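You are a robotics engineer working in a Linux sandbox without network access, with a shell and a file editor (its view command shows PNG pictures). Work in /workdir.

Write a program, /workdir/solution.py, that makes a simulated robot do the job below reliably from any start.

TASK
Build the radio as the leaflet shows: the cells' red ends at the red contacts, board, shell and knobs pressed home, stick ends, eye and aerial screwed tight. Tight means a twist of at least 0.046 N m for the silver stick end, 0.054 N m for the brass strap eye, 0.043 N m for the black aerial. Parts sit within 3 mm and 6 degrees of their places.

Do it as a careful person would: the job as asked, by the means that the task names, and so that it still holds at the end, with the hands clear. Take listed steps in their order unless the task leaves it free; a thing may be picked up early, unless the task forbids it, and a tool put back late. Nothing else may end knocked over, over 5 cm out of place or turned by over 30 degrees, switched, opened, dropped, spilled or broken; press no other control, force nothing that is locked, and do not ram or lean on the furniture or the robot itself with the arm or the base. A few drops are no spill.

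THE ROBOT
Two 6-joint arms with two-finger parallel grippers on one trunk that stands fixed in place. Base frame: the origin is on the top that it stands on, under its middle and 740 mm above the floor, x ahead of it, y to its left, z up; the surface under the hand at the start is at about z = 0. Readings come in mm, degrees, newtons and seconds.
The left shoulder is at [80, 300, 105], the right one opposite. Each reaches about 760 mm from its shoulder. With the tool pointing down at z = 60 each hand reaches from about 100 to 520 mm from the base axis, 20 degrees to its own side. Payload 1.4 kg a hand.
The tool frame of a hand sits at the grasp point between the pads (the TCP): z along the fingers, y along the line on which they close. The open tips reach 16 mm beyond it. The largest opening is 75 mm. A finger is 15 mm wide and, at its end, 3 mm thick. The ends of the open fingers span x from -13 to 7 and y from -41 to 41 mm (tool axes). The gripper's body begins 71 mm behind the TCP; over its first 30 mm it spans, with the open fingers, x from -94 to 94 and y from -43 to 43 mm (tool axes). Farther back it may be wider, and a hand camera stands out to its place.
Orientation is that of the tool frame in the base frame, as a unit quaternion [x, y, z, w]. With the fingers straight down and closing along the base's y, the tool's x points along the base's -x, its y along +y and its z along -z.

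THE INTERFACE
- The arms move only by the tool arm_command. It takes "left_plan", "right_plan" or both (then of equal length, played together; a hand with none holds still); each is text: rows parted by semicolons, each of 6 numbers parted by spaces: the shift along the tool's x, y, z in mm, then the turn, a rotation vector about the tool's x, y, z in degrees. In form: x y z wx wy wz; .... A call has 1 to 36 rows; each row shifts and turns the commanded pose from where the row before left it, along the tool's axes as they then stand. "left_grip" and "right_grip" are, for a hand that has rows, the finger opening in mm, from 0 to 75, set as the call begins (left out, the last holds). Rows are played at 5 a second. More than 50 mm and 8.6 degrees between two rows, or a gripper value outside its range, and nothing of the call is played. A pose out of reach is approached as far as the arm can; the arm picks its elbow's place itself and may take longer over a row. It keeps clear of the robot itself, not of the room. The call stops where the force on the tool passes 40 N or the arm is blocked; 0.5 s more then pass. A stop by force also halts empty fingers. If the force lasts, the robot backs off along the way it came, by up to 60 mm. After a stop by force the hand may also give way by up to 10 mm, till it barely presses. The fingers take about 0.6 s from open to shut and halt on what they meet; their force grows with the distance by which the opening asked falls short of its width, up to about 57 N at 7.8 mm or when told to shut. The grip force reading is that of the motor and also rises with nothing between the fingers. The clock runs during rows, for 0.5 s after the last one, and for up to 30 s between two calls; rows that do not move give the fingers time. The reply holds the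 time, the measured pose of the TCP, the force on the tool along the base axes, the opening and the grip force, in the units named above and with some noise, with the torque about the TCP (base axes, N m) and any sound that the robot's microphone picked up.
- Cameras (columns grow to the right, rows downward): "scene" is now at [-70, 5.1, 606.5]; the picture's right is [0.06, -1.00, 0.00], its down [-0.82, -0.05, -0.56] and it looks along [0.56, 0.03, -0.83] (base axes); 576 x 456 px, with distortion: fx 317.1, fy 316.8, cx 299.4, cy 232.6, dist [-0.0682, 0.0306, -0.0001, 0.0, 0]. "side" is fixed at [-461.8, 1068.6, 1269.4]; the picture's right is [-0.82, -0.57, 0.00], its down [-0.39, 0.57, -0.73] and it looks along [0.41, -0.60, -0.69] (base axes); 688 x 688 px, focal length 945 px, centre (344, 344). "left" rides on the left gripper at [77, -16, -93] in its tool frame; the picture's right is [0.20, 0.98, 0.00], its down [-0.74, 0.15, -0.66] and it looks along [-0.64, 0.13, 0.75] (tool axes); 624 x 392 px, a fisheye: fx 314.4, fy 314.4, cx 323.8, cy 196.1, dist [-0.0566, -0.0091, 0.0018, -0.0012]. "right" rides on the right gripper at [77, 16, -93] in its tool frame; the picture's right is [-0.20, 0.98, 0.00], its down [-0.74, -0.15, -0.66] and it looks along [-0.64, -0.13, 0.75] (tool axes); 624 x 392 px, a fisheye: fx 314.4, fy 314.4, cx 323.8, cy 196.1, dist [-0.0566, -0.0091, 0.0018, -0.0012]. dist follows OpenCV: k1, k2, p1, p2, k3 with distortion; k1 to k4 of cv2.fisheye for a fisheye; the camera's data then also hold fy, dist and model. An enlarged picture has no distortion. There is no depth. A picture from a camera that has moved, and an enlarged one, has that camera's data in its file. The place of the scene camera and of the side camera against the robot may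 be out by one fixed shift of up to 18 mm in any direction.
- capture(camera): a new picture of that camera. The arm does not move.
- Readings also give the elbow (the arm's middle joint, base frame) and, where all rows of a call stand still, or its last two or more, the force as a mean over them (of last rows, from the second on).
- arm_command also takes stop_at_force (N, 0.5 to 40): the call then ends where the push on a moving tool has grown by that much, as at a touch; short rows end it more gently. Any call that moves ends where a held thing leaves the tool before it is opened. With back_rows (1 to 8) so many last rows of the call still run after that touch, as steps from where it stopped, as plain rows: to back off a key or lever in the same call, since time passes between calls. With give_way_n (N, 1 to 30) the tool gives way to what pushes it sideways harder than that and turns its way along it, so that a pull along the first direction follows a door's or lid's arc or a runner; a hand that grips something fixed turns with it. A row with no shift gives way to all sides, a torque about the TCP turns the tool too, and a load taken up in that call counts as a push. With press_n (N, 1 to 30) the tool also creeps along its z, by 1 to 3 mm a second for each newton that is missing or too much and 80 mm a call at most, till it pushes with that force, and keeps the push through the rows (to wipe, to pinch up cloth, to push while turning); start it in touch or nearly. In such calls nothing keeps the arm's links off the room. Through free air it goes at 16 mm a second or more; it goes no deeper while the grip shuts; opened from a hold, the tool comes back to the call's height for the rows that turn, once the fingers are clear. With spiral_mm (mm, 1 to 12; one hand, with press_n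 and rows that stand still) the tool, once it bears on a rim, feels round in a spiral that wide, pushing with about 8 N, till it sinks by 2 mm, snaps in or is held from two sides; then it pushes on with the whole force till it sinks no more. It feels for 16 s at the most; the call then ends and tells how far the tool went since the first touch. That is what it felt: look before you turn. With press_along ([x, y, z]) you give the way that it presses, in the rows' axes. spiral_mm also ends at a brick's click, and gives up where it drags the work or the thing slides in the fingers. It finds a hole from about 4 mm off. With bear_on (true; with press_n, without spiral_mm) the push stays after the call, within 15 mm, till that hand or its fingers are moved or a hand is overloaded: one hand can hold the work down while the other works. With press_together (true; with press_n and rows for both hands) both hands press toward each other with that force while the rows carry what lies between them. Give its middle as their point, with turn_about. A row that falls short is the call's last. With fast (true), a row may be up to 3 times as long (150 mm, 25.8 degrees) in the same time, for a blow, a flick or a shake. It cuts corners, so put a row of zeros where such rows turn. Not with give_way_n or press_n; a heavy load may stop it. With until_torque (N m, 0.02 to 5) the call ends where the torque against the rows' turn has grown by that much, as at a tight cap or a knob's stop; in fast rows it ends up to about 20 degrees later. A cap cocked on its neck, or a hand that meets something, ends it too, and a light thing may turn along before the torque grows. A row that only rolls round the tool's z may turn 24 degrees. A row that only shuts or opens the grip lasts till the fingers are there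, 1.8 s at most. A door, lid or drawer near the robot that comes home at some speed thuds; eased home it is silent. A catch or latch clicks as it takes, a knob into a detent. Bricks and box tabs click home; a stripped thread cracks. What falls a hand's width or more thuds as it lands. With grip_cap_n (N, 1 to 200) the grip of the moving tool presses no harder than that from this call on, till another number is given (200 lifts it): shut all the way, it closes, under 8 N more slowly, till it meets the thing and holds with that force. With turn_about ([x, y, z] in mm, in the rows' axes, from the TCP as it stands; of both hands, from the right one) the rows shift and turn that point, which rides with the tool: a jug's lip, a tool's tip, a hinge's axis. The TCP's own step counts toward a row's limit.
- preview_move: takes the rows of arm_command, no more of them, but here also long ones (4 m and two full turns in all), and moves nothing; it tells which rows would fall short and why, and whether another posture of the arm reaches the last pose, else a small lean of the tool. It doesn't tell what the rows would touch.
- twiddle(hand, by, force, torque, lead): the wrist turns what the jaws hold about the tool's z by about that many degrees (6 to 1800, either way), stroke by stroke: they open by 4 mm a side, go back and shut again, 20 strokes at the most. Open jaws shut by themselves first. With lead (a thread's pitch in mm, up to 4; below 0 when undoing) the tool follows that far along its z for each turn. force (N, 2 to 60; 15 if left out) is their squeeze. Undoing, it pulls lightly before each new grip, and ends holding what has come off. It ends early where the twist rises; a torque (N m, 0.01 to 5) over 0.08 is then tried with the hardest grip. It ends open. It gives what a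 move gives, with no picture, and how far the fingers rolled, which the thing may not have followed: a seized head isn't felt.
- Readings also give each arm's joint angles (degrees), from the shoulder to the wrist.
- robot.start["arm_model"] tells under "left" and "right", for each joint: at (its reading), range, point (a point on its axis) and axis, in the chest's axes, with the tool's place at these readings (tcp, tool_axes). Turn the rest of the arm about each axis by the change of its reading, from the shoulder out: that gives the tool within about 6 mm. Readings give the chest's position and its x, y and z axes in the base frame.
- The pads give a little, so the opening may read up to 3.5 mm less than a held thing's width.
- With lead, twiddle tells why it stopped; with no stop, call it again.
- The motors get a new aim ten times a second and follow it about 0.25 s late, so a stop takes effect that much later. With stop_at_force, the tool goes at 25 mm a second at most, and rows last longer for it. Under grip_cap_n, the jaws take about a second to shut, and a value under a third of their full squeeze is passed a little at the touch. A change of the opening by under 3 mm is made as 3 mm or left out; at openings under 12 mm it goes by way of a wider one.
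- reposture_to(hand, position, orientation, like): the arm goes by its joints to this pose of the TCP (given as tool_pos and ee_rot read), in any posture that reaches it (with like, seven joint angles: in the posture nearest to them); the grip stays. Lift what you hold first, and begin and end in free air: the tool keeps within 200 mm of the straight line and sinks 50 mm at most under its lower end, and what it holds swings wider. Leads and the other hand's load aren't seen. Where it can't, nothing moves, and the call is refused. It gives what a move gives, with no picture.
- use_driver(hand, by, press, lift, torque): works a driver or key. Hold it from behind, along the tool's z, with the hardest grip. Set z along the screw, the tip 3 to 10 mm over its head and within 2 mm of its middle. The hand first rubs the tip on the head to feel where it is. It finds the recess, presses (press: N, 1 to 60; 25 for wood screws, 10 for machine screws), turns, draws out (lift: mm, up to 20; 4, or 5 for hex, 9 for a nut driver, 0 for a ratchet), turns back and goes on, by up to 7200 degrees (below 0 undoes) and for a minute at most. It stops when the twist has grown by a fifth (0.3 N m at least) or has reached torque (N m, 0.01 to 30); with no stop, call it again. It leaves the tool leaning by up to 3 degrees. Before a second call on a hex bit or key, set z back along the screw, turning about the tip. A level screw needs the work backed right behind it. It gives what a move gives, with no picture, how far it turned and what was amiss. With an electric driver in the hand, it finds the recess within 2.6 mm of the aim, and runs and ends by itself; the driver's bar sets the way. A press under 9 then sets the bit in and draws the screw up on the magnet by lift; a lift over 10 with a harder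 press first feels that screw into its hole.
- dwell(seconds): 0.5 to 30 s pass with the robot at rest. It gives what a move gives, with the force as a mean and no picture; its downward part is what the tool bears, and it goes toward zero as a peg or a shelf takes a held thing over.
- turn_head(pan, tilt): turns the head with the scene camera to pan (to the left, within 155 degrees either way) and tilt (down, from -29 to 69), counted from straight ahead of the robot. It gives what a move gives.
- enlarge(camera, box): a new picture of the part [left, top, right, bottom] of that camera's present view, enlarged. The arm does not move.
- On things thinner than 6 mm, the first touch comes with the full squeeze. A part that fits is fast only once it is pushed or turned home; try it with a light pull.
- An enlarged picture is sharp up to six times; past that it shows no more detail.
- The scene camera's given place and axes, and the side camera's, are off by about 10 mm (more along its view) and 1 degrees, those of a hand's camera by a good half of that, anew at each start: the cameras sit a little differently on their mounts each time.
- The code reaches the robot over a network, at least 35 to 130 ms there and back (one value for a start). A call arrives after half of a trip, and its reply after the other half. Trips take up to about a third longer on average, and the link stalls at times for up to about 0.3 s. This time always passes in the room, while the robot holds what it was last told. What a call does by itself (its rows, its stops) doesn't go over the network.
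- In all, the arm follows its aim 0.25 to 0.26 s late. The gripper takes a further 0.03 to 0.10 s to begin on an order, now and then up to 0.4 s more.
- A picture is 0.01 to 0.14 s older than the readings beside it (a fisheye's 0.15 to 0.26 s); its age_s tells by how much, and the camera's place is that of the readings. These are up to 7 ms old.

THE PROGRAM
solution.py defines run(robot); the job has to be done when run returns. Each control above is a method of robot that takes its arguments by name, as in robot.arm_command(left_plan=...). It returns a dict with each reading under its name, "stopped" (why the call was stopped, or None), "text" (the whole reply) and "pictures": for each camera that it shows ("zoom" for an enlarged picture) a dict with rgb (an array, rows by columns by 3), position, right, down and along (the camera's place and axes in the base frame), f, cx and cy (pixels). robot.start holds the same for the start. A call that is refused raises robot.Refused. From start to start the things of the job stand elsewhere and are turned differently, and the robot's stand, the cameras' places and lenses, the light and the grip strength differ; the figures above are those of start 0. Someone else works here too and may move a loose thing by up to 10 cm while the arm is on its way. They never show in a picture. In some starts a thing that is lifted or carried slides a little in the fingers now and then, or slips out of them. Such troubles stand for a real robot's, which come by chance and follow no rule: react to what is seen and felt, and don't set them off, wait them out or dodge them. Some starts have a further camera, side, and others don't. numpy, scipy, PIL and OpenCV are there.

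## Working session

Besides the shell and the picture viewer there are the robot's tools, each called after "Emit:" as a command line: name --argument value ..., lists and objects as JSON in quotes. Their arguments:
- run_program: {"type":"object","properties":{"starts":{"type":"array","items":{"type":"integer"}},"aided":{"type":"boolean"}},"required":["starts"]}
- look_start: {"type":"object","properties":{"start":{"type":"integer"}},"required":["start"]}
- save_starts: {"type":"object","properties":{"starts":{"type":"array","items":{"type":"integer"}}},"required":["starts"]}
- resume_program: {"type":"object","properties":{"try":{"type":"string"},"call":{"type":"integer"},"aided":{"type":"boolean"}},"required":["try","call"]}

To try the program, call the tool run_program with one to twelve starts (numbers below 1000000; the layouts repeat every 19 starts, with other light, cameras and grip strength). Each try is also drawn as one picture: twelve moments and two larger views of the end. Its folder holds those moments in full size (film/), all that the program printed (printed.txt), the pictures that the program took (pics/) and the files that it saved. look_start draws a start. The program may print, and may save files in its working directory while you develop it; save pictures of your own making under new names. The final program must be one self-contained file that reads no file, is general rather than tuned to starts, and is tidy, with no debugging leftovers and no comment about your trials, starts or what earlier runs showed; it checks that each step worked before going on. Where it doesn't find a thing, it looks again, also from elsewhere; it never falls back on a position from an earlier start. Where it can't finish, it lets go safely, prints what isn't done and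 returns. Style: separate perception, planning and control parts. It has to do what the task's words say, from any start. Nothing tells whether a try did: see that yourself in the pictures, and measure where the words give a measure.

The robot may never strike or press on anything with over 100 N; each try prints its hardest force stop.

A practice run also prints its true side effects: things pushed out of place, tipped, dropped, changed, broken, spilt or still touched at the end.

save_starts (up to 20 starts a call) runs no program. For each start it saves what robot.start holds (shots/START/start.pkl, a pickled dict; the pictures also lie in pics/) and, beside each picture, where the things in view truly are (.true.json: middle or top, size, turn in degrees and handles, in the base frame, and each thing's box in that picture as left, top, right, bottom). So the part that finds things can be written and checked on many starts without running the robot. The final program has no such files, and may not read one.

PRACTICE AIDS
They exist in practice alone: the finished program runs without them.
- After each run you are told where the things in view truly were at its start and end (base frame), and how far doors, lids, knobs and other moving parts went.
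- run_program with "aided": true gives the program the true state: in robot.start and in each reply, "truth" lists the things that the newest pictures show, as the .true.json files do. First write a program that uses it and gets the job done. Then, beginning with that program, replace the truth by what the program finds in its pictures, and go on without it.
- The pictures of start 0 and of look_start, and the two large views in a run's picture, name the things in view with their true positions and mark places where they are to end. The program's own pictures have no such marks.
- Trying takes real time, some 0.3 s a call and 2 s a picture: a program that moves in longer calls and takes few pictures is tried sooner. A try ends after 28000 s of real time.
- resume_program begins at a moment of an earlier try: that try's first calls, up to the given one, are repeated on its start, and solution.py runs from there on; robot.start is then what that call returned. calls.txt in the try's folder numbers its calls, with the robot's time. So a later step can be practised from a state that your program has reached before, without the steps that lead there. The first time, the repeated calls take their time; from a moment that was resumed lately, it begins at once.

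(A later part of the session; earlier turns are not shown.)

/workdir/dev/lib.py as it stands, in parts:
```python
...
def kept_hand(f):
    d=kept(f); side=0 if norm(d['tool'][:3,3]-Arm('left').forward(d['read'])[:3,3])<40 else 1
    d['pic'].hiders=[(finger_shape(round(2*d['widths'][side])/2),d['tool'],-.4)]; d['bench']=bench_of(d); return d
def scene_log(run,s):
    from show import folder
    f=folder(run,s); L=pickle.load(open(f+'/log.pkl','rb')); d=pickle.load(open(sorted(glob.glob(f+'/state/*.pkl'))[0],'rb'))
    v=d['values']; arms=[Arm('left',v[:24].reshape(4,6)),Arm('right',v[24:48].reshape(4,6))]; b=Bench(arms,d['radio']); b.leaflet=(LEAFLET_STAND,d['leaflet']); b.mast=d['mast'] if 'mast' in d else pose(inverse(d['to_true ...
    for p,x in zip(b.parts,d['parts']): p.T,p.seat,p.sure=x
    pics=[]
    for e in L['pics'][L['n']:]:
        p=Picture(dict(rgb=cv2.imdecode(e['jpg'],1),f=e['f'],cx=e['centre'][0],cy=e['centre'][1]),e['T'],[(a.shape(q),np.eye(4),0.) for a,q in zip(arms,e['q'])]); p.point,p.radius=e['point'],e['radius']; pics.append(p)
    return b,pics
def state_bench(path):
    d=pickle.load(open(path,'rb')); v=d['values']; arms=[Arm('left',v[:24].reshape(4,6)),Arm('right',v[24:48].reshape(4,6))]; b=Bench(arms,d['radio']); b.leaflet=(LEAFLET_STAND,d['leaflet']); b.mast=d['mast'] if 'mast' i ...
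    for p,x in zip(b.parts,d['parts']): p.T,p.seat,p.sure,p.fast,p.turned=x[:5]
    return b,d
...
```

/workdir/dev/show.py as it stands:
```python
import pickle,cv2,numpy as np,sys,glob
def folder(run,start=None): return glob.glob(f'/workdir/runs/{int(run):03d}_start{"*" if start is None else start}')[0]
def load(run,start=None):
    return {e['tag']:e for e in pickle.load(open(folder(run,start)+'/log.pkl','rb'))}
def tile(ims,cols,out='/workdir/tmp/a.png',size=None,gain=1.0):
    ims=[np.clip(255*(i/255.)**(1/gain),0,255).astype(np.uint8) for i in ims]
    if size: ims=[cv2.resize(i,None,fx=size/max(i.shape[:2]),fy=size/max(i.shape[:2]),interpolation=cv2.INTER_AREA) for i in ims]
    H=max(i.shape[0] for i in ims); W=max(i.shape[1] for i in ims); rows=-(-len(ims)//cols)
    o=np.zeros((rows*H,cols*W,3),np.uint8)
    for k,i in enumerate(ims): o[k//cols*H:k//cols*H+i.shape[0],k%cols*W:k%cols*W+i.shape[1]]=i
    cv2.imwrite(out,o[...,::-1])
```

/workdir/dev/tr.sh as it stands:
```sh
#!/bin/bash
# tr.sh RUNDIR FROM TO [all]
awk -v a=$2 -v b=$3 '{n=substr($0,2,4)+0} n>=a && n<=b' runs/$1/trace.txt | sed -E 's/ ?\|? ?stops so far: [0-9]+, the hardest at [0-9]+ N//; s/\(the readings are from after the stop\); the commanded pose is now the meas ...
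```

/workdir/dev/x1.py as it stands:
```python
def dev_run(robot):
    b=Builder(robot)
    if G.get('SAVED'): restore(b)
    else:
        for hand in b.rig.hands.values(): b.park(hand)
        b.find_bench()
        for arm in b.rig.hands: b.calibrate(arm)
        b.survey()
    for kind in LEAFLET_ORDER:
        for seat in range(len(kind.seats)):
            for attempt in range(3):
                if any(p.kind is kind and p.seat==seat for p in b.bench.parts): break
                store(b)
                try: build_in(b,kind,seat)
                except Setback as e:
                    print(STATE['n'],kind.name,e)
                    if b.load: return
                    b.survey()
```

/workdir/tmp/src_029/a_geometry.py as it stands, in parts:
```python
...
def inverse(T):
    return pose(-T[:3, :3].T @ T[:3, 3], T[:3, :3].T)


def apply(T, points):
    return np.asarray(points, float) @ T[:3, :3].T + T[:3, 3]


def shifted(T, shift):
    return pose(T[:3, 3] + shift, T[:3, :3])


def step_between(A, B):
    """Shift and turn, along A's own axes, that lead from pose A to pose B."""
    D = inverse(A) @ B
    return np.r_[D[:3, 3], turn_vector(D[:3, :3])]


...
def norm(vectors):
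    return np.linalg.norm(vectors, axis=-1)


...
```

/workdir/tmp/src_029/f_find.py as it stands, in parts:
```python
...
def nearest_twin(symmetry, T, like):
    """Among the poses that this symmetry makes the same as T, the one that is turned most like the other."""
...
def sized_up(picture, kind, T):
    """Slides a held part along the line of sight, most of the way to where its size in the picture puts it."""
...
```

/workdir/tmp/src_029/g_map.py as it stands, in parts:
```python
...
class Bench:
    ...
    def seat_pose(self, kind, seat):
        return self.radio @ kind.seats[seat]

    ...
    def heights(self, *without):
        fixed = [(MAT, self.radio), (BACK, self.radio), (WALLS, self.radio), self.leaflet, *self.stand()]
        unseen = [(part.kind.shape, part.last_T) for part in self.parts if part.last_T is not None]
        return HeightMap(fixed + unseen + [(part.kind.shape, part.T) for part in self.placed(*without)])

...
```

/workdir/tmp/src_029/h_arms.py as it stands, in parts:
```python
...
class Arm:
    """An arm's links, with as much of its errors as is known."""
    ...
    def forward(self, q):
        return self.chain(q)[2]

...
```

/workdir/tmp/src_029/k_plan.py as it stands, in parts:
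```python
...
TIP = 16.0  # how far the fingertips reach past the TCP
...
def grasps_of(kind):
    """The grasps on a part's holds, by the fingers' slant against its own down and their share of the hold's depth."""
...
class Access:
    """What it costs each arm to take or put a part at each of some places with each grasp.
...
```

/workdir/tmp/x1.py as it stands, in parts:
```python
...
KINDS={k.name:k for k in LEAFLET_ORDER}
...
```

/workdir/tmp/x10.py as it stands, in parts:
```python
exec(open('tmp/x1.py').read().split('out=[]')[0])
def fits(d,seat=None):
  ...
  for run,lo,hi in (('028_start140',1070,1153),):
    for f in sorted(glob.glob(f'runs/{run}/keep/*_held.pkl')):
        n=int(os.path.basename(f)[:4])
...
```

Emit:
run_program --starts '[152,153,154,155,156,159,162,163,165,167,168,170]' --aided true

```text
start 152: the program ran to its end; ended at 1796 s after 943 calls; force stops 0; side effects: none; picture: runs/029_start152/film.png
truly, at the start (base frame, mm): yellow cell middle [173.0, -56.0, 17.0], turned 21.0 degrees; yellow cell middle [249.0, -104.0, 17.0], turned 87.0 degrees; black display middle [157.0, -147.0, 22.0], turned -92.0 degrees; purple radio module middle [260.0, -326.0, 30.0], turned -84.0 degrees; red gimbal middle [453.0, 170.0, 32.0], turned 61.0 degrees; orange switch middle [159.0, -356.0, 8.0], turned -31.0 degrees; blue gimbal middle [418.0, -317.0, 32.0], turned 173.0 degrees; orange switch middle [221.0, -184.0, 32.0], turned -15.0 degrees; green main board middle [271.0, -179.0, 15.0], turned 95.0 degrees; white front shell middle [306.0, 365.0, 21.0], turned 139.0 degrees; silver stick end middle [353.0, -224.0, 14.0], turned -101.0 degrees; black knob middle [159.0, 158.0, 16.0], turned 176.0 degrees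; silver stick end middle [370.0, -308.0, 14.0], turned -109.0 degrees; black knob middle [255.0, 225.0, 16.0], turned -90.0 degrees; brass strap eye middle [310.0, 225.0, 21.0], turned -90.0 degrees; black aerial middle [405.0, -60.0, 48.0], turned -90.0 degrees
truly, at the end (base frame, mm): yellow cell middle [206.0, 133.0, 22.0], turned -90.0 degrees; yellow cell middle [205.0, 49.0, 22.0], turned -90.0 degrees; black display middle [233.0, 91.0, 26.0], turned -90.0 degrees; purple radio module middle [321.0, 91.0, 34.0], turned 91.0 degrees; red gimbal middle [270.0, 145.0, 36.0], turned -179.0 degrees; orange switch middle [322.0, 17.0, 36.0], turned 91.0 degrees; blue gimbal middle [270.0, 37.0, 36.0], turned -179.0 degrees; orange switch middle [322.0, 164.0, 36.0], turned 90.0 degrees; green main board middle [280.0, 91.0, 24.0], turned -90.0 degrees; white front shell middle [266.0, 91.0, 33.0], turned -90.0 degrees; silver stick end middle [270.0, 37.0, 60.0], turned -82.0 degrees; black knob middle [321.0, 47.0, 54.0], turned 56.0 degrees; silver stick end middle [270.0, 145.0, 60.0], turned -68.0 degrees; black knob middle [321.0, 135.0, 54.0], turned 150.0 degrees; brass strap eye middle [255.0, 91.0, 58.0], turned -176.0 degrees; black aerial middle [321.0, 91.0, 87.0], turned -86.0 degrees
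425 switch 1 the switch has shifted too far in the fingers
493 front shell 0 the front shell has shifted too far in the fingers
531 front shell 0 the fingers did not close on the front shell
The radio is built.
real 3423 cpu 241

start 153: the program ran to its end; ended at 1979 s after 1187 calls; force stops 0; side effects: none; picture: runs/029_start153/film.png
truly, at the start (base frame, mm): yellow cell middle [155.0, 31.0, 9.0], turned -68.0 degrees; yellow cell middle [300.0, -10.0, 17.0], turned -90.0 degrees; black display middle [207.0, -37.0, 22.0], turned 18.0 degrees; purple radio module middle [231.0, -278.0, 30.0], turned -60.0 degrees; red gimbal middle [466.0, 267.0, 32.0], turned -162.0 degrees; orange switch middle [347.0, -175.0, 32.0], turned -117.0 degrees; blue gimbal middle [378.0, -274.0, 32.0], turned 140.0 degrees; orange switch middle [359.0, -113.0, 32.0], turned 34.0 degrees; green main board middle [310.0, -110.0, 15.0], turned -90.0 degrees; white front shell middle [255.0, 448.0, 21.0], turned 45.0 degrees; silver stick end middle [405.0, -140.0, 14.0], turned -119.0 degrees; black knob middle [212.0, 252.0, 16.0], turned 89.0 degrees; silver stick end middle [336.0, -212.0, 14.0], turned 119.0 degrees; black knob middle [280.0, 282.0, 16.0], turned 175.0 degrees; brass strap eye middle [379.0, 261.0, 16.0], turned 180.0 degrees; black aerial middle [455.0, -10.0, 48.0], turned -90.0 degrees
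truly, at the end (base frame, mm): yellow cell middle [255.0, 182.0, 22.0], turned -90.0 degrees; yellow cell middle [254.0, 97.0, 22.0], turned -90.0 degrees; black display middle [282.0, 140.0, 26.0], turned -90.0 degrees; purple radio module middle [370.0, 140.0, 34.0], turned 91.0 degrees; red gimbal middle [319.0, 193.0, 36.0], turned 91.0 degrees; orange switch middle [371.0, 212.0, 36.0], turned 90.0 degrees; blue gimbal middle [318.0, 85.0, 36.0], turned -89.0 degrees; orange switch middle [370.0, 67.0, 36.0], turned 90.0 degrees; green main board middle [329.0, 139.0, 24.0], turned -90.0 degrees; white front shell middle [315.0, 140.0, 33.0], turned -90.0 degrees; silver stick end middle [318.0, 85.0, 60.0], turned 125.0 degrees; black knob middle [370.0, 95.0, 54.0], turned 73.0 degrees; silver stick end middle [319.0, 193.0, 60.0], turned 105.0 degrees; black knob middle [370.0, 183.0, 54.0], turned 40.0 degrees; brass strap eye middle [304.0, 140.0, 58.0], turned -58.0 degrees; black aerial middle [370.0, 140.0, 87.0], turned -73.0 degrees
The radio is built.
real 4135 cpu 251

start 154: the program ran to its end; ended at 1811 s after 1057 calls; force stops 0; side effects: none; picture: runs/029_start154/film.png
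truly, at the start (base frame, mm): yellow cell middle [200.0, -10.0, 17.0], turned -90.0 degrees; yellow cell middle [250.0, -10.0, 17.0], turned -90.0 degrees; black display middle [297.0, -273.0, 22.0], turned -179.0 degrees; purple radio module middle [186.0, -227.0, 30.0], turned -24.0 degrees; red gimbal middle [408.0, 238.0, 32.0], turned -140.0 degrees; orange switch middle [167.0, -32.0, 32.0], turned -150.0 degrees; blue gimbal middle [391.0, -183.0, 32.0], turned -140.0 degrees; orange switch middle [354.0, -101.0, 32.0], turned 112.0 degrees; green main board middle [252.0, -123.0, 15.0], turned -32.0 degrees; white front shell middle [232.0, 501.0, 21.0], turned -50.0 degrees; silver stick end middle [334.0, -194.0, 14.0], turned -68.0 degrees; black knob middle [216.0, 257.0, 16.0], turned -136.0 degrees; silver stick end middle [385.0, -253.0, 14.0], turned -172.0 degrees; black knob middle [248.0, 316.0, 16.0], turned 71.0 degrees; brass strap eye middle [377.0, 316.0, 16.0], turned -93.0 degrees; black aerial middle [405.0, -10.0, 48.0], turned -90.0 degrees
truly, at the end (base frame, mm): yellow cell middle [205.0, 98.0, 22.0], turned -90.0 degrees; yellow cell middle [205.0, 183.0, 22.0], turned -90.0 degrees; black display middle [233.0, 141.0, 26.0], turned -90.0 degrees; purple radio module middle [321.0, 141.0, 34.0], turned 91.0 degrees; red gimbal middle [270.0, 195.0, 36.0], turned -179.0 degrees; orange switch middle [321.0, 214.0, 36.0], turned 90.0 degrees; blue gimbal middle [269.0, 87.0, 36.0], turned -179.0 degrees; orange switch middle [322.0, 67.0, 36.0], turned 90.0 degrees; green main board middle [280.0, 141.0, 24.0], turned -90.0 degrees; white front shell middle [266.0, 141.0, 33.0], turned -90.0 degrees; silver stick end middle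 [269.0, 87.0, 60.0], turned 146.0 degrees; black knob middle [320.0, 97.0, 54.0], turned 118.0 degrees; silver stick end middle [270.0, 195.0, 60.0], turned -2.0 degrees; black knob middle [321.0, 185.0, 54.0], turned -4.0 degrees; brass strap eye middle [255.0, 141.0, 58.0], turned -105.0 degrees; black aerial middle [321.0, 141.0, 87.0], turned -77.0 degrees
330 switch 0 the switch has shifted too far in the fingers
742 knob 1 the knob does not go into its guides
The radio is built.
real 3580 cpu 216

start 155: the program ran to its end; ended at 1957 s after 1028 calls; force stops 0; side effects: none; picture: runs/029_start155/film.png
truly, at the start (base frame, mm): yellow cell middle [200.0, 40.0, 17.0], turned -90.0 degrees; yellow cell middle [250.0, 40.0, 17.0], turned -90.0 degrees; black display middle [172.0, -44.0, 22.0], turned 47.0 degrees; purple radio module middle [167.0, -166.0, 30.0], turned -36.0 degrees; red gimbal middle [391.0, 91.0, 32.0], turned 101.0 degrees; orange switch middle [297.0, -34.0, 32.0], turned -150.0 degrees; blue gimbal middle [394.0, -186.0, 32.0], turned 54.0 degrees; orange switch middle [170.0, -262.0, 10.0], turned -9.0 degrees; green main board middle [250.0, -32.0, 15.0], turned -108.0 degrees; white front shell middle [336.0, 537.0, 21.0], turned -89.0 degrees; silver stick end middle [390.0, -99.0, 14.0], turned 70.0 degrees; silver stick end middle [305.0, -244.0, 6.0], turned -50.0 degrees; black knob middle [255.0, 325.0, 16.0], turned -90.0 degrees; brass strap eye middle [377.0, 337.0, 16.0], turned -10.0 degrees; black aerial middle [405.0, 40.0, 48.0], turned -90.0 degrees; green kit board middle [305.0, 190.0, 7.0], turned -90.0 degrees
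truly, at the end (base frame, mm): yellow cell middle [205.0, 232.0, 22.0], turned -90.0 degrees; yellow cell middle [205.0, 147.0, 22.0], turned -90.0 degrees; black display middle [233.0, 189.0, 26.0], turned -90.0 degrees; purple radio module middle [321.0, 190.0, 34.0], turned -89.0 degrees; red gimbal middle [270.0, 244.0, 36.0], turned -179.0 degrees; orange switch middle [321.0, 263.0, 36.0], turned 90.0 degrees; blue gimbal middle [269.0, 136.0, 36.0], turned -179.0 degrees; orange switch middle [321.0, 117.0, 36.0], turned 90.0 degrees; green main board middle [280.0, 190.0, 24.0], turned -90.0 degrees; white front shell middle [266.0, 190.0, 33.0], turned -90.0 degrees; silver stick end middle [270.0, 244.0, 60.0], turned -55.0 degrees; black knob middle [321.0, 146.0, 54.0], turned -116.0 degrees; silver stick end middle [269.0, 136.0, 60.0], turned -167.0 degrees; black knob middle [321.0, 234.0, 54.0], turned 134.0 degrees; brass strap eye middle [255.0, 190.0, 58.0], turned 88.0 degrees; black aerial middle [321.0, 190.0, 87.0], turned -138.0 degrees
370 switch 0 no hand can get the switch to its seat
442 switch 1 the left arm stopped short: stopped in row 5 (left hand): the held thing left the tool; the commanded pose is now the measured one
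722 knob 1 the knob is not where it was
The radio is built.
real 3762 cpu 326

start 156: the program ran to its end; ended at 1853 s after 976 calls; force stops 0; side effects: none; picture: runs/029_start156/film.png
truly, at the start (base frame, mm): yellow cell middle [154.0, -24.0, 9.0], turned -108.0 degrees; yellow cell middle [300.0, -110.0, 17.0], turned -90.0 degrees; black display middle [484.0, -222.0, 22.0], turned -62.0 degrees; purple radio module middle [307.0, -375.0, 30.0], turned -103.0 degrees; red gimbal middle [483.0, 0.0, 32.0], turned 103.0 degrees; orange switch middle [444.0, -377.0, 32.0], turned -159.0 degrees; blue gimbal middle [223.0, -358.0, 32.0], turned 156.0 degrees; orange switch middle [474.0, -311.0, 32.0], turned -30.0 degrees; green main board middle [310.0, -210.0, 15.0], turned -90.0 degrees; white front shell middle [322.0, 383.0, 21.0], turned 45.0 degrees; silver stick end middle [397.0, -245.0, 14.0], turned -160.0 degrees; black knob middle [250.0, 175.0, 16.0], turned -90.0 degrees; silver stick end middle [413.0, -323.0, 14.0], turned -104.0 degrees; black knob middle [302.0, 193.0, 16.0], turned 83.0 degrees; brass strap eye middle [436.0, 219.0, 16.0], turned -29.0 degrees; black aerial middle [455.0, -110.0, 48.0], turned -90.0 degrees
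truly, at the end (base frame, mm): yellow cell middle [255.0, 82.0, 22.0], turned -90.0 degrees; yellow cell middle [255.0, -2.0, 22.0], turned -90.0 degrees; black display middle [283.0, 40.0, 26.0], turned -90.0 degrees; purple radio module middle [370.0, 40.0, 34.0], turned 91.0 degrees; red gimbal middle [320.0, 94.0, 36.0], turned -89.0 degrees; orange switch middle [372.0, 113.0, 36.0], turned -91.0 degrees; blue gimbal middle [319.0, -14.0, 36.0], turned -89.0 degrees; orange switch middle [371.0, -33.0, 36.0], turned 89.0 degrees; green main board middle [329.0, 40.0, 24.0], turned -91.0 degrees; white front shell middle [315.0, 40.0, 33.0], turned -91.0 degrees; silver stick end middle [319.0, -14.0, 60.0], turned 179.0 degrees; black knob middle [370.0, -4.0, 54.0], turned -90.0 degrees; silver stick end middle [320.0, 94.0, 60.0], turned 146.0 degrees; black knob middle [371.0, 84.0, 54.0], turned -26.0 degrees; brass strap eye middle [304.0, 40.0, 58.0], turned -55.0 degrees; black aerial middle [370.0, 40.0, 87.0], turned 23.0 degrees
195 cell 1 the cell has shifted too far in the fingers
572 strap eye 0 the strap eye has shifted too far in the fingers
640 knob 0 the knob is not where it was
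The radio is built.
real 3462 cpu 226

start 159: the program ran to its end; ended at 2311 s after 1400 calls; force stops 0; side effects: none; picture: runs/029_start159/film.png
truly, at the start (base frame, mm): yellow cell middle [250.0, -110.0, 17.0], turned -90.0 degrees; yellow cell middle [270.0, -96.0, 17.0], turned 89.0 degrees; black display middle [466.0, -349.0, 22.0], turned 158.0 degrees; purple radio module middle [483.0, -184.0, 30.0], turned 179.0 degrees; red gimbal middle [442.0, 88.0, 32.0], turned -50.0 degrees; orange switch middle [237.0, -357.0, 32.0], turned -180.0 degrees; blue gimbal middle [418.0, -234.0, 32.0], turned -134.0 degrees; orange switch middle [173.0, -273.0, 8.0], turned 159.0 degrees; green main board middle [288.0, -204.0, 15.0], turned -173.0 degrees; white front shell middle [268.0, 391.0, 21.0], turned 54.0 degrees; silver stick end middle [409.0, -298.0, 14.0], turned 179.0 degrees; black knob middle [196.0, 171.0, 8.0], turned -31.0 degrees; silver stick end middle [335.0, -363.0, 14.0], turned -103.0 degrees; black knob middle [284.0, 175.0, 16.0], turned 135.0 degrees; brass strap eye middle [330.0, 152.0, 16.0], turned -2.0 degrees; black aerial middle [455.0, -110.0, 48.0], turned -90.0 degrees
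truly, at the end (base frame, mm): yellow cell middle [257.0, 83.0, 22.0], turned -91.0 degrees; yellow cell middle [255.0, -2.0, 22.0], turned -91.0 degrees; black display middle [282.0, 41.0, 26.0], turned -91.0 degrees; purple radio module middle [371.0, 40.0, 34.0], turned -90.0 degrees; red gimbal middle [320.0, 94.0, 36.0], turned -90.0 degrees; orange switch middle [373.0, 112.0, 36.0], turned -91.0 degrees; blue gimbal middle [319.0, -14.0, 36.0], turned -90.0 degrees; orange switch middle [371.0, -34.0, 36.0], turned 91.0 degrees; green main board middle [330.0, 40.0, 24.0], turned -91.0 degrees; white front shell middle [316.0, 40.0, 33.0], turned -91.0 degrees; silver stick end middle [320.0, 94.0, 60.0], turned -65.0 degrees; black knob middle [370.0, -5.0, 54.0], turned 30.0 degrees; silver stick end middle [319.0, -14.0, 60.0], turned -34.0 degrees; black knob middle [371.0, 83.0, 54.0], turned 15.0 degrees; brass strap eye middle [305.0, 40.0, 58.0], turned -26.0 degrees; black aerial middle [371.0, 40.0, 87.0], turned 91.0 degrees
202 cell 1 the right arm stopped short: stopped in row 10 (right hand): the held thing left the tool; the commanded pose is now the measured one
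444 switch 0 the switch has shifted too far in the fingers
725 front shell 0 the front shell has shifted too far in the fingers
947 strap eye 0 the strap eye has shifted too far in the fingers
The radio is built.
real 4636 cpu 317

start 162: the program ran to its end; ended at 1729 s after 947 calls; force stops 0; side effects: none; picture: runs/029_start162/film.png
truly, at the start (base frame, mm): yellow cell middle [203.0, -4.0, 17.0], turned 175.0 degrees; yellow cell middle [300.0, -10.0, 17.0], turned -90.0 degrees; black display middle [214.0, -81.0, 22.0], turned -61.0 degrees; purple radio module middle [244.0, -176.0, 30.0], turned 12.0 degrees; red gimbal middle [493.0, 146.0, 32.0], turned -17.0 degrees; orange switch middle [298.0, -156.0, 32.0], turned -58.0 degrees; blue gimbal middle [463.0, -90.0, 32.0], turned -127.0 degrees; orange switch middle [200.0, -304.0, 8.0], turned -160.0 degrees; green main board middle [316.0, -101.0, 15.0], turned 92.0 degrees; white front shell middle [365.0, 455.0, 21.0], turned 92.0 degrees; silver stick end middle [422.0, -194.0, 14.0], turned -153.0 degrees; black knob middle [260.0, 261.0, 16.0], turned 43.0 degrees; silver stick end middle [346.0, -247.0, 14.0], turned 147.0 degrees; black knob middle [305.0, 275.0, 16.0], turned -90.0 degrees; brass strap eye middle [406.0, 307.0, 16.0], turned -82.0 degrees; black aerial middle [455.0, -10.0, 48.0], turned -90.0 degrees
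truly, at the end (base frame, mm): yellow cell middle [254.0, 98.0, 22.0], turned -91.0 degrees; yellow cell middle [256.0, 182.0, 22.0], turned -91.0 degrees; black display middle [282.0, 141.0, 26.0], turned -90.0 degrees; purple radio module middle [370.0, 139.0, 34.0], turned 90.0 degrees; red gimbal middle [320.0, 194.0, 36.0], turned 0.0 degrees; orange switch middle [372.0, 212.0, 36.0], turned -91.0 degrees; blue gimbal middle [318.0, 86.0, 36.0], turned 0.0 degrees; orange switch middle [370.0, 66.0, 36.0], turned 90.0 degrees; green main board middle [329.0, 140.0, 24.0], turned -91.0 degrees; white front shell middle [315.0, 140.0, 33.0], turned -91.0 degrees; silver stick end middle [318.0, 86.0, 60.0], turned 163.0 degrees; black knob middle [369.0, 95.0, 54.0], turned 20.0 degrees; silver stick end middle [320.0, 194.0, 60.0], turned -30.0 degrees; black knob middle [371.0, 183.0, 54.0], turned 152.0 degrees; brass strap eye middle [304.0, 140.0, 58.0], turned 21.0 degrees; black aerial middle [370.0, 139.0, 87.0], turned -71.0 degrees
122 main board 0 the main board is not where it was
435 switch 1 the switch has shifted too far in the fingers
637 knob 1 the left arm stopped short: stopped in row 5 (left hand): the held thing left the tool; the commanded pose is now the measured one
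The radio is built.
real 3281 cpu 245

start 163: the program ran to its end; ended at 1874 s after 1054 calls; force stops 0; side effects: none; picture: runs/029_start163/film.png
truly, at the start (base frame, mm): yellow cell middle [250.0, 40.0, 17.0], turned -90.0 degrees; yellow cell middle [300.0, 40.0, 17.0], turned -90.0 degrees; black display middle [245.0, -149.0, 22.0], turned 81.0 degrees; purple radio module middle [223.0, -229.0, 30.0], turned -5.0 degrees; red gimbal middle [454.0, 130.0, 32.0], turned -131.0 degrees; orange switch middle [430.0, -36.0, 32.0], turned 153.0 degrees; blue gimbal middle [359.0, -239.0, 30.0], turned -61.0 degrees; orange switch middle [469.0, -205.0, 32.0], turned 161.0 degrees; green main board middle [310.0, -60.0, 15.0], turned -90.0 degrees; white front shell middle [313.0, 511.0, 21.0], turned 88.0 degrees; silver stick end middle [430.0, -87.0, 14.0], turned 121.0 degrees; black knob middle [245.0, 333.0, 16.0], turned 127.0 degrees; silver stick end middle [414.0, -144.0, 14.0], turned -101.0 degrees; black knob middle [310.0, 345.0, 16.0], turned 51.0 degrees; brass strap eye middle [430.0, 286.0, 16.0], turned 163.0 degrees; black aerial middle [455.0, 40.0, 48.0], turned -90.0 degrees
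truly, at the end (base frame, mm): yellow cell middle [255.0, 232.0, 22.0], turned -90.0 degrees; yellow cell middle [255.0, 148.0, 22.0], turned -90.0 degrees; black display middle [283.0, 191.0, 26.0], turned -90.0 degrees; purple radio module middle [371.0, 191.0, 34.0], turned 91.0 degrees; red gimbal middle [320.0, 245.0, 36.0], turned -179.0 degrees; orange switch middle [372.0, 264.0, 36.0], turned 92.0 degrees; blue gimbal middle [320.0, 137.0, 36.0], turned 91.0 degrees; orange switch middle [371.0, 118.0, 36.0], turned -90.0 degrees; green main board middle [330.0, 191.0, 24.0], turned -90.0 degrees; white front shell middle [316.0, 191.0, 33.0], turned -90.0 degrees; silver stick end middle [320.0, 245.0, 60.0], turned -57.0 degrees; black knob middle [371.0, 235.0, 54.0], turned 52.0 degrees; silver stick end middle [320.0, 137.0, 60.0], turned -111.0 degrees; black knob middle [371.0, 147.0, 54.0], turned 96.0 degrees; brass strap eye middle [305.0, 191.0, 58.0], turned 2.0 degrees; black aerial middle [371.0, 191.0, 87.0], turned 50.0 degrees
284 red gimbal 0 the red gimbal has shifted too far in the fingers
483 front shell 0 the left arm stopped short: stopped in row 15 (left hand): the held thing left the tool; the commanded pose is now the measured one
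725 knob 1 no hand can get the knob to its seat
734 knob 1 no hand can get the knob to its seat
743 knob 1 the knob is not where it was
The radio is built.
real 3788 cpu 269

start 165: the program ran to its end; ended at 1995 s after 1143 calls; force stops 0; side effects: none; picture: runs/029_start165/film.png
truly, at the start (base frame, mm): yellow cell middle [206.0, -16.0, 17.0], turned 24.0 degrees; yellow cell middle [323.0, -87.0, 17.0], turned -170.0 degrees; black display middle [225.0, -115.0, 22.0], turned 172.0 degrees; purple radio module middle [215.0, -217.0, 30.0], turned 52.0 degrees; red gimbal middle [483.0, 160.0, 32.0], turned -161.0 degrees; orange switch middle [296.0, -276.0, 32.0], turned -104.0 degrees; blue gimbal middle [452.0, -193.0, 32.0], turned -36.0 degrees; orange switch middle [422.0, -327.0, 8.0], turned -104.0 degrees; green main board middle [283.0, -130.0, 15.0], turned -93.0 degrees; white front shell middle [314.0, 473.0, 21.0], turned 61.0 degrees; silver stick end middle [352.0, -169.0, 14.0], turned 147.0 degrees; black knob middle [244.0, 332.0, 16.0], turned -173.0 degrees; silver stick end middle [348.0, -254.0, 14.0], turned -126.0 degrees; black knob middle [305.0, 275.0, 16.0], turned -90.0 degrees; brass strap eye middle [362.0, 321.0, 16.0], turned 108.0 degrees; black aerial middle [455.0, -10.0, 48.0], turned -90.0 degrees
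truly, at the end (base frame, mm): yellow cell middle [255.0, 182.0, 22.0], turned -90.0 degrees; yellow cell middle [255.0, 98.0, 22.0], turned -90.0 degrees; black display middle [282.0, 140.0, 26.0], turned -90.0 degrees; purple radio module middle [371.0, 141.0, 34.0], turned 91.0 degrees; red gimbal middle [320.0, 195.0, 36.0], turned -179.0 degrees; orange switch middle [372.0, 214.0, 36.0], turned 90.0 degrees; blue gimbal middle [320.0, 87.0, 36.0], turned 91.0 degrees; orange switch middle [372.0, 68.0, 36.0], turned -91.0 degrees; green main board middle [330.0, 141.0, 24.0], turned -90.0 degrees; white front shell middle [316.0, 141.0, 33.0], turned -90.0 degrees; silver stick end middle [320.0, 195.0, 60.0], turned 103.0 degrees; black knob middle [371.0, 185.0, 54.0], turned 111.0 degrees; silver stick end middle [320.0, 87.0, 60.0], turned 148.0 degrees; black knob middle [371.0, 97.0, 54.0], turned -89.0 degrees; brass strap eye middle [305.0, 141.0, 58.0], turned -56.0 degrees; black aerial middle [371.0, 141.0, 87.0], turned -71.0 degrees
459 switch 1 the switch has shifted too far in the fingers
The radio is built.
real 4014 cpu 323

start 167: the program ran to its end; ended at 1946 s after 1070 calls; force stops 0; side effects: none; picture: runs/029_start167/film.png
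truly, at the start (base frame, mm): yellow cell middle [200.0, 40.0, 17.0], turned -90.0 degrees; yellow cell middle [250.0, 40.0, 17.0], turned -90.0 degrees; black display middle [336.0, -98.0, 22.0], turned 20.0 degrees; purple radio module middle [142.0, -217.0, 27.0], turned -51.0 degrees; red gimbal middle [413.0, 152.0, 32.0], turned -137.0 degrees; orange switch middle [319.0, -54.0, 32.0], turned -152.0 degrees; blue gimbal middle [444.0, -89.0, 32.0], turned 43.0 degrees; orange switch middle [164.0, 34.0, 32.0], turned 48.0 degrees; green main board middle [266.0, -41.0, 15.0], turned 69.0 degrees; white front shell middle [304.0, 541.0, 21.0], turned -72.0 degrees; silver stick end middle [383.0, -151.0, 14.0], turned -109.0 degrees; black knob middle [200.0, 325.0, 16.0], turned -90.0 degrees; silver stick end middle [290.0, -212.0, 14.0], turned 155.0 degrees; black knob middle [219.0, 361.0, 16.0], turned -171.0 degrees; brass strap eye middle [292.0, 373.0, 16.0], turned -59.0 degrees; black aerial middle [405.0, 40.0, 48.0], turned -90.0 degrees
truly, at the end (base frame, mm): yellow cell middle [205.0, 148.0, 22.0], turned -90.0 degrees; yellow cell middle [205.0, 233.0, 22.0], turned -90.0 degrees; black display middle [233.0, 191.0, 26.0], turned -90.0 degrees; purple radio module middle [321.0, 191.0, 34.0], turned 91.0 degrees; red gimbal middle [270.0, 245.0, 36.0], turned 1.0 degrees; orange switch middle [321.0, 118.0, 36.0], turned -90.0 degrees; blue gimbal middle [270.0, 137.0, 36.0], turned -89.0 degrees; orange switch middle [322.0, 263.0, 36.0], turned 90.0 degrees; green main board middle [280.0, 191.0, 24.0], turned -90.0 degrees; white front shell middle [266.0, 191.0, 33.0], turned -90.0 degrees; silver stick end middle [270.0, 245.0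, 60.0], turned -44.0 degrees; black knob middle [321.0, 147.0, 54.0], turned -90.0 degrees; silver stick end middle [270.0, 137.0, 60.0], turned -180.0 degrees; black knob middle [321.0, 235.0, 54.0], turned 66.0 degrees; brass strap eye middle [255.0, 191.0, 58.0], turned -81.0 degrees; black aerial middle [321.0, 191.0, 87.0], turned -116.0 degrees
298 red gimbal 0 the red gimbal has shifted too far in the fingers
586 strap eye 0 the strap eye has shifted too far in the fingers
620 strap eye 0 the strap eye has shifted too far in the fingers
843 stick end 0 the stick end is not where it was
The radio is built.
real 3727 cpu 254

start 168: the program ran to its end; ended at 1660 s after 873 calls; force stops 0; side effects: none; picture: runs/029_start168/film.png
truly, at the start (base frame, mm): yellow cell middle [250.0, -10.0, 17.0], turned -90.0 degrees; yellow cell middle [300.0, -10.0, 17.0], turned -90.0 degrees; black display middle [208.0, -151.0, 22.0], turned 158.0 degrees; purple radio module middle [477.0, -128.0, 30.0], turned 133.0 degrees; red gimbal middle [504.0, 10.0, 32.0], turned 158.0 degrees; orange switch middle [260.0, -185.0, 32.0], turned -14.0 degrees; blue gimbal middle [246.0, -294.0, 29.0], turned 159.0 degrees; orange switch middle [419.0, -181.0, 32.0], turned 95.0 degrees; green main board middle [319.0, -92.0, 15.0], turned 99.0 degrees; white front shell middle [278.0, 473.0, 21.0], turned 9.0 degrees; silver stick end middle [364.0, -136.0, 14.0], turned -139.0 degrees; black knob middle [196.0, 242.0, 8.0], turned -50.0 degrees; silver stick end middle [351.0, -254.0, 14.0], turned -158.0 degrees; black knob middle [298.0, 313.0, 16.0], turned 82.0 degrees; brass strap eye middle [387.0, 289.0, 16.0], turned -118.0 degrees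; black aerial middle [455.0, -10.0, 48.0], turned -90.0 degrees
truly, at the end (base frame, mm): yellow cell middle [255.0, 182.0, 22.0], turned -90.0 degrees; yellow cell middle [255.0, 98.0, 22.0], turned -90.0 degrees; black display middle [283.0, 141.0, 26.0], turned -90.0 degrees; purple radio module middle [371.0, 141.0, 34.0], turned -89.0 degrees; red gimbal middle [320.0, 195.0, 36.0], turned -179.0 degrees; orange switch middle [371.0, 68.0, 36.0], turned 89.0 degrees; blue gimbal middle [320.0, 87.0, 36.0], turned 1.0 degrees; orange switch middle [371.0, 214.0, 36.0], turned -90.0 degrees; green main board middle [330.0, 141.0, 24.0], turned -90.0 degrees; white front shell middle [316.0, 141.0, 33.0], turned -90.0 degrees; silver stick end middle [320.0, 195.0, 60.0], turned 97.0 degrees; black knob middle [371.0, 97.0, 54.0], turned -6.0 degrees; silver stick end middle [320.0, 87.0, 60.0], turned 41.0 degrees; black knob middle [371.0, 185.0, 54.0], turned 7.0 degrees; brass strap eye middle [305.0, 141.0, 58.0], turned 106.0 degrees; black aerial middle [371.0, 141.0, 87.0], turned -71.0 degrees
The radio is built.
real 3279 cpu 269

start 170: the program ran to its end; ended at 1948 s after 1045 calls; force stops 0; side effects: none; picture: runs/029_start170/film.png
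truly, at the start (base frame, mm): yellow cell middle [169.0, -43.0, 17.0], turned -33.0 degrees; yellow cell middle [250.0, -60.0, 17.0], turned -90.0 degrees; black display middle [212.0, -259.0, 22.0], turned 23.0 degrees; purple radio module middle [351.0, -309.0, 30.0], turned -22.0 degrees; red gimbal middle [391.0, 39.0, 32.0], turned 150.0 degrees; orange switch middle [158.0, -111.0, 32.0], turned -106.0 degrees; blue gimbal middle [425.0, -182.0, 32.0], turned -172.0 degrees; orange switch middle [126.0, -289.0, 10.0], turned 105.0 degrees; green main board middle [260.0, -160.0, 15.0], turned -90.0 degrees; white front shell middle [301.0, 364.0, 21.0], turned 145.0 degrees; silver stick end middle [367.0, -187.0, 14.0], turned 150.0 degrees; black knob middle [136.0, 184.0, 8.0], turned -86.0 degrees; silver stick end middle [326.0, -229.0, 14.0], turned -113.0 degrees; black knob middle [254.0, 211.0, 16.0], turned 79.0 degrees; brass strap eye middle [371.0, 183.0, 16.0], turned -15.0 degrees; black aerial middle [405.0, -60.0, 48.0], turned -90.0 degrees
truly, at the end (base frame, mm): yellow cell middle [205.0, 133.0, 22.0], turned -91.0 degrees; yellow cell middle [205.0, 48.0, 22.0], turned -91.0 degrees; black display middle [232.0, 90.0, 26.0], turned -91.0 degrees; purple radio module middle [320.0, 89.0, 34.0], turned 90.0 degrees; red gimbal middle [270.0, 144.0, 36.0], turned 90.0 degrees; orange switch middle [322.0, 162.0, 36.0], turned -91.0 degrees; blue gimbal middle [268.0, 36.0, 36.0], turned 90.0 degrees; orange switch middle [319.0, 16.0, 36.0], turned 89.0 degrees; green main board middle [279.0, 90.0, 24.0], turned -91.0 degrees; white front shell middle [265.0, 90.0, 33.0], turned -91.0 degrees; silver stick end middle [270.0, 144.0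, 60.0], turned 133.0 degrees; black knob middle [319.0, 45.0, 54.0], turned 35.0 degrees; silver stick end middle [268.0, 36.0, 60.0], turned -33.0 degrees; black knob middle [321.0, 133.0, 54.0], turned -72.0 degrees; brass strap eye middle [254.0, 90.0, 58.0], turned 63.0 degrees; black aerial middle [320.0, 89.0, 87.0], turned -114.0 degrees
138 main board 0 the main board has shifted too far in the fingers
317 display 0 the right arm stopped short: stopped in row 11 (right hand): the held thing left the tool; the commanded pose is now the measured one
351 display 0 the display is not where it was
727 knob 1 something is in the way of the knob
The radio is built.
real 3672 cpu 286
```

```bash
cd /workdir
grep -c "FAILED.*shifted too far" runs/02[789]*/trace.txt | grep -v ":0" | sed 's/runs.//; s/.trace.txt//' | tr '\n' ' '; echo; for r in 152:425 154:330 156:195 156:572 159:444 159:947 162:435 163:284 165:459 167:298 167:586 167:620 170:138 152:493 159:725; do IFS=: read s b <<< $r; echo == $s $b; W=150 dev/tr.sh 029_start$s $((b-24)) $b | grep "held\|leg\|carry_over\|take " | tail -6 | cut -c1-130 | sed 's/^\[ *\([0-9]*\) [ 0-9.]*\]/\1/'; done
```

```text
027_start118:2 027_start125:2 027_start126:1 027_start127:1 028_start140:1 028_start147:1 029_start152:2 029_start154:1 029_start156:2 029_start159:3 029_start162:1 029_start163:1 029_start165:1 029_start167:3 029_start170:1 
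== 152 425
420 held switch 0.84 moved [-1.73 0.11 -0. ] [0.78 0.8 0.5 ] vs truth [ 3.1 -1.5 0.5]
421 carry_over 1
423 held switch 0.8 moved [-0.01 -0.04 0.21] [-0.01 -0.11 0.09] vs truth [ 1.2 -1.7 -3. ]
425 held switch 0.83 moved [ 0.02 0.03 -0.24] [-0.18 0.12 0.08] vs truth [ 0.8 -0.3 -1.3]
425 carry_over 1
425 SETBACK carry_over the switch has shifted too far in the fingers
== 154 330
324 held switch 0.88 moved [-0.03 0.29 -0. ] [0.05 0.32 0.1 ] vs truth [-0.6 0.1 0.1]
325 carry_over 0
328 held switch 0.74 moved [-0.03 -0.04 0.12] [ 0. -0.2 0.12] vs truth [1.1 1.6 0.1]
330 held switch 0.76 moved [ 0.02 0. -0.12] [0.04 0.14 0.16] vs truth [ 0.8 -0.5 1.2]
330 carry_over 0
330 SETBACK carry_over the switch has shifted too far in the fingers
== 156 195
187 held cell 0.66 moved [-0.01 0.03 -0.01] [ 0.02 -0.03 -0. ] vs truth [ 0.3 -0.2 1.1]
189 held cell 0.65 moved [0. 0. 0.05] [0.06 0.05 0. ] vs truth [ 0.8 -0.6 1.4]
193 held cell 0.65 moved [0.11 0.06 0.06] [ 0.29 -8.54 -0.02] vs truth [ 0.3 -0.6 1.2]
195 held cell 0.64 moved [ 0.01 -0.04 0.09] [-0.1 0.16 -0. ] vs truth [ 0.5 -1.1 2.1]
195 carry_over 1
195 SETBACK carry_over the cell has shifted too far in the fingers
== 156 572
561 held strap eye 0.47 moved [ 0.02 -0. -0.03] [-0.09 0.09 -0.12] vs truth [-0. 0.6 0.3]
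565 held strap eye 0.46 moved [ 0.03 0.03 -0.03] [-0.06 0.15 -0.11] vs truth [0.1 0.1 1.6]
570 held strap eye 0.47 moved [ 0.01 0.03 -0.12] [-0.02 0.1 -0.1 ] vs truth [-0.8 -0.1 1.6]
572 held strap eye 0.48 moved [-0.01 -0.06 -0.08] [-0.01 0.1 -0.04] vs truth [0. 0.5 1.4]
572 carry_over 0
572 SETBACK carry_over the strap eye has shifted too far in the fingers
== 159 444
439 held switch 0.76 moved [-1.48 0.29 0.01] [-0.68 0.3 0.4 ] vs truth [ 0.1 -0.1 -1.1]
440 carry_over 0
442 held switch 0.84 moved [0.03 0. 0.21] [-0.09 -0.11 0.23] vs truth [-0.6 -1.2 -0.4]
444 held switch 0.86 moved [ 0. 0.02 -0.18] [ 0.02 -0.17 0.02] vs truth [-1.8 -2.2 0.3]
444 carry_over 0
444 SETBACK carry_over the switch has shifted too far in the fingers
== 159 947
940 carry_over 0
942 held strap eye 0.82 moved [0.03 0.08 0.02] [ 0. -0.04 -0.15] vs truth [ 1.3 -0.4 -1. ]
944 held strap eye 0.81 moved [-0. 0.01 -0.08] [ 0.09 0.01 -0.11] vs truth [-0.9 -0.7 -0.5]
947 held strap eye 0.81 moved [-0.01 -0.01 -0. ] [ 0.03 0.04 -0.08] vs truth [-1.2 -0.2 0.2]
947 carry_over 0
947 SETBACK carry_over the strap eye has shifted too far in the fingers
== 162 435
430 held switch 0.8 moved [0.68 0.18 0. ] [0.6 0.01 0.12] vs truth [ 0.6 0.3 -0.8]
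431 carry_over 1
433 held switch 0.78 moved [-0.04 0.02 0.05] [ 0.05 -0.28 -0.23] vs truth [ 0.5 -1.3 -0.2]
435 held switch 0.8 moved [ 0.01 -0.01 -0.04] [-0.04 0.08 0.02] vs truth [ 0.6 -0.9 -0.2]
435 carry_over 1
435 SETBACK carry_over the switch has shifted too far in the fingers
== 163 284
279 held red gimbal 0.71 moved [-1.08 0.61 -0.03] [ 0.11 1. -0.07] vs truth [ 2.3 2.5 -0.5]
280 carry_over 0
282 held red gimbal 0.79 moved [-0.04 -0.15 0.1 ] [-0.04 0.08 0.24] vs truth [ 3.8 -0.5 -2. ]
284 held red gimbal 0.8 moved [ 0.01 0.02 -0.36] [ 0.14 -0.18 -0.06] vs truth [ 2.1 -0.6 -0.1]
284 carry_over 0
284 SETBACK carry_over the red gimbal has shifted too far in the fingers
== 165 459
452 held switch 0.81 moved [-0.04 -0.04 0.18] [ 0.23 -0.24 0.15] vs truth [ 0.1 -1.3 -0.5]
454 held switch 0.82 moved [ 0. -0.01 -0.09] [-0.03 0.04 0.1 ] vs truth [0.2 0.5 0.5]
456 held switch 0.79 moved [ 0.01 0.03 -0.05] [-0.09 0.02 0.09] vs truth [1. 0.6 1.5]
459 held switch 0.79 moved [-0. 0. -0.03] [0. 0. 0.05] vs truth [0.9 0.8 1.9]
459 carry_over 1
459 SETBACK carry_over the switch has shifted too far in the fingers
== 167 298
293 held red gimbal 0.8 moved [ 1.13 -0.19 0.03] [-0.83 -0.26 -0.12] vs truth [-1.6 -1.9 -0.4]
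294 carry_over 0
296 held red gimbal 0.86 moved [ 0.02 -0.06 0.16] [-0.06 0.14 0.14] vs truth [ 0.2 -1.1 -0.4]
298 held red gimbal 0.86 moved [ 0.04 0.03 -0.15] [-0.15 0.17 0.11] vs truth [ 0.3 -0.9 -0.2]
298 carry_over 0
298 SETBACK carry_over the red gimbal has shifted too far in the fingers
== 167 586
579 carry_over 0
581 held strap eye 0.82 moved [0. 0.01 0.08] [0.1 0.01 0.17] vs truth [ 0.9 -1.6 -1.8]
583 held strap eye 0.82 moved [-0.01 -0.02 -0.15] [-0.1 -0.02 0.16] vs truth [ 0.2 -0.4 0.3]
586 held strap eye 0.81 moved [-0.01 -0.03 -0.05] [-0.06 0.02 0.11] vs truth [-0.8 -0.2 0.8]
586 carry_over 0
586 SETBACK carry_over the strap eye has shifted too far in the fingers
== 167 620
615 held strap eye 0.57 moved [-0.51 0.09 -0.01] [ 0.09 0.32 -0.11] vs truth [ 1.1 0.5 -1. ]
616 carry_over 0
618 held strap eye 0.73 moved [0.03 0.11 0. ] [-0.19 -0.15 -0.38] vs truth [ 0.8 -1.2 -1.3]
620 held strap eye 0.68 moved [ 0.01 0.01 -0.1 ] [-0.14 -0.15 -0.32] vs truth [-0.1 -0. 0.2]
620 carry_over 0
620 SETBACK carry_over the strap eye has shifted too far in the fingers
== 170 138
127 leg left slant 0 last True cost 4.1 take [ 219. -130. 29.] put [274. 93. 38.] q [64. 45. 64. 71. 89. 93.]
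130 leg left slant 0 last True cost 1.1 take [ 221. -131. 29.] put [274. 93. 38.] q [64. 45. 64. 71. 89. 92.]
130 take main board
137 held main board 0.8 moved [2.75 0.04 0.02] [ 0.17 -0.19 -0.13] vs truth [ 0. -1.5 0.3]
138 carry_over 0
138 SETBACK carry_over the main board has shifted too far in the fingers
== 152 493
484 leg left slant 0 last True cost 6.4 take [349. 407. 44.] put [208. 88. 55.] q [-28. 7. 116. 58. 93. 114.]
486 leg left slant 0 last True cost 3.4 take [351. 406. 44.] put [208. 88. 55.] q [-28. 7. 117. 57. 92. 114.]
486 take front shell
492 held front shell 0.69 moved [-1.62 -0.23 -0.19] [ 0.18 -0.14 0.09] vs truth [ 1. -0.2 -0.4]
493 carry_over 0
493 SETBACK carry_over the front shell has shifted too far in the fingers
== 159 725
712 held front shell 0.73 moved [-0.05 -0.05 0.14] [-0.11 -0.03 -0.04] vs truth [-0.3 -0.5 0.6]
719 held front shell 0.75 moved [ 0.1 0.21 -0.55] [ 0.54 0.74 -0.04] vs truth [ 0.2 1.7 -0. ]
723 held front shell 0.72 moved [-0.19 0.42 -4.34] [ 2.85 -0.15 -0.09] vs truth [-0.2 2. 0.4]
725 held front shell 0.74 moved [-0.11 0.05 0.05] [ 0.24 -0.23 -0.1 ] vs truth [-0.6 1.8 1.2]
725 carry_over 0
725 SETBACK carry_over the front shell has shifted too far in the fingers
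```

```bash
cd /workdir; export PYTHONPATH=$PYTHONPATH:/workdir/dev OMP_NUM_THREADS=1 OPENBLAS_NUM_THREADS=1; sed -n 90,96p dev/lib.py | cut -c1-260; cat > tmp/y1.py <<'EOF'
exec(open('tmp/x1.py').read().split('out=[]')[0])
for r in '152:425:1 154:330:0 156:195:1 156:572:0 159:444:0 159:947:0 162:435:1 163:284:0 165:459:1 167:298:0 167:586:0 167:620:0 170:138:0 152:493:0 159:725:0'.split():
    s,b,seat=map(int,r.split(':')); run=f'runs/029_start{s}'
    f=[f for f in sorted(glob.glob(run+'/keep/*_held.pkl')) if int(os.path.basename(f)[:4])<=b][-1]
    d=kept_hand(f); K=KINDS[d['kind']]; pic=d['pic']; T=sized_up(pic,K,d['T1']) if int(os.path.basename(f)[:4])==b else d['T1']
    st=[f for f in sorted(glob.glob(run+'/state/*.pkl')) if int(os.path.basename(f)[:4])<=b][-1]
    bench,_=state_bench(st)
    for p,(n,PT,ps) in zip(bench.parts,d['parts']): p.T,p.seat=PT,ps
    side=int(norm(d['tool'][:3,3]-Arm('left').forward(d['read'])[:3,3])>40); arm=bench.arms[side]
    LT=inverse(pic.tool)@T
    g=min(((norm(step_between(g.T,inverse(nearest_twin(K.spins,LT,inverse(g.T))))*(1,1,1,.3,.3,.3)),k) for k,g in enumerate(grasps_of(K))))[1]; g=grasps_of(K)[g]
    G=replace(g,T=inverse(nearest_twin(K.spins,LT,inverse(g.T)))); home=bench.seat_pose(K,seat); H=bench.heights()
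    print(r,K.name,'tips',apply(G.T,TIP*Z),'planned',apply(g.T,TIP*Z),'rot',step_between(g.T,G.T)[3:],'cost',np.array([Access([arm],K,[shifted(home,z*Z)],H,'seat',[],[G]).costs.min() for z in (0,1,2,3,30)]))
EOF
python tmp/y1.py 2>&1 | cut -c1-220 | head -30
```

```text
def state_bench(path):
    d=pickle.load(open(path,'rb')); v=d['values']; arms=[Arm('left',v[:24].reshape(4,6)),Arm('right',v[24:48].reshape(4,6))]; b=Bench(arms,d['radio']); b.leaflet=(LEAFLET_STAND,d['leaflet']); b.mast=d['mast'] if 'mast' in d else pose(inverse(d['to_true'])[:3,3
    for p,x in zip(b.parts,d['parts']): p.T,p.seat,p.sure,p.fast,p.turned=x[:5]
    return b,d
def run_pic(run,n,cam,hiders=()):
    import json
    j=json.load(open(f'/workdir/runs/{run}/pics/{n:03d}_zoom.json')); j['rgb']=cv2.imread(f'/workdir/runs/{run}/pics/{n:03d}_zoom.png')[...,::-1].copy()
152:425:1 switch tips [0.23 0.45 8.74] planned [ 0.  0. 12.] rot [-0.59  0.87  0.67] cost [ inf 6.89 2.9  2.91 1.32]
154:330:0 switch tips [ 0.87 -0.05  9.24] planned [ 0.  0. 12.] rot [-0.09  0.35  0.39] cost [ inf 6.94 6.94 3.17 0.24]
156:195:1 cell tips [-0.23  4.31  0.41] planned [ 0.  4. -0.] rot [0.   8.43 0.07] cost [inf inf inf inf inf]
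156:572:0 strap eye tips [ 0.33  0.85 -0.2 ] planned [0.  0.  2.5] rot [-0.14  1.09 -0.  ] cost [  inf   inf 11.62  5.67  7.18]
159:444:0 switch tips [ 0.07 -0.34  8.76] planned [ 0.  0. 12.] rot [-0.02  0.77  0.65] cost [ inf 6.75 6.75 6.75 0.76]
159:947:0 strap eye tips [-0.17 -0.85 -0.44] planned [0.  0.  2.5] rot [0.26 0.06 0.  ] cost [  inf   inf 11.2   7.    5.03]
162:435:1 switch tips [0.54 0.19 8.73] planned [ 0.  0. 12.] rot [-0.6   0.15 -0.09] cost [ inf 6.92 6.92 6.92 0.58]
163:284:0 red gimbal tips [-0.04 -1.75  7.97] planned [ 0.  0. 12.] rot [ 0.21 -1.    0.11] cost [ inf  inf 2.76 2.76 0.06]
165:459:1 switch tips [-0.39 -0.06  8.91] planned [ 0.  0. 12.] rot [-0.08  0.14  0.74] cost [ inf 2.84 2.85 2.86 1.14]
167:298:0 red gimbal tips [ 0.04 -1.8   9.59] planned [ 0.  0. 12.] rot [ 1.04 -0.01  0.12] cost [ inf 2.88 2.88 2.88 0.18]
167:586:0 strap eye tips [ 0.31 -1.16 -0.26] planned [0.  0.  2.5] rot [-0.16 -0.2   0.  ] cost [  inf   inf 11.01  7.01  4.31]
167:620:0 strap eye tips [ 0.27 -3.21  0.14] planned [0.  0.  2.5] rot [-0.24 -0.52 -0.  ] cost [ inf  inf 7.03 6.62 4.33]
170:138:0 main board tips [ 0.02 -0.04  2.41] planned [ 0.  -2.5  4.5] rot [-0.19  0.21 -0.13] cost [inf 6.8 6.8 6.8 0.1]
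152:493:0 front shell tips [ -2.73 -59.    17.62] planned [  0.   -59.25  18.  ] rot [ 0.18 -0.22  0.09] cost [ inf 2.76 0.06 0.06 0.08]
159:725:0 front shell tips [ -0.82 -59.42  16.34] planned [  0.   -59.25  18.  ] rot [ 4.13 -0.18 -0.11] cost [ inf  inf  inf  inf 1.25]
```

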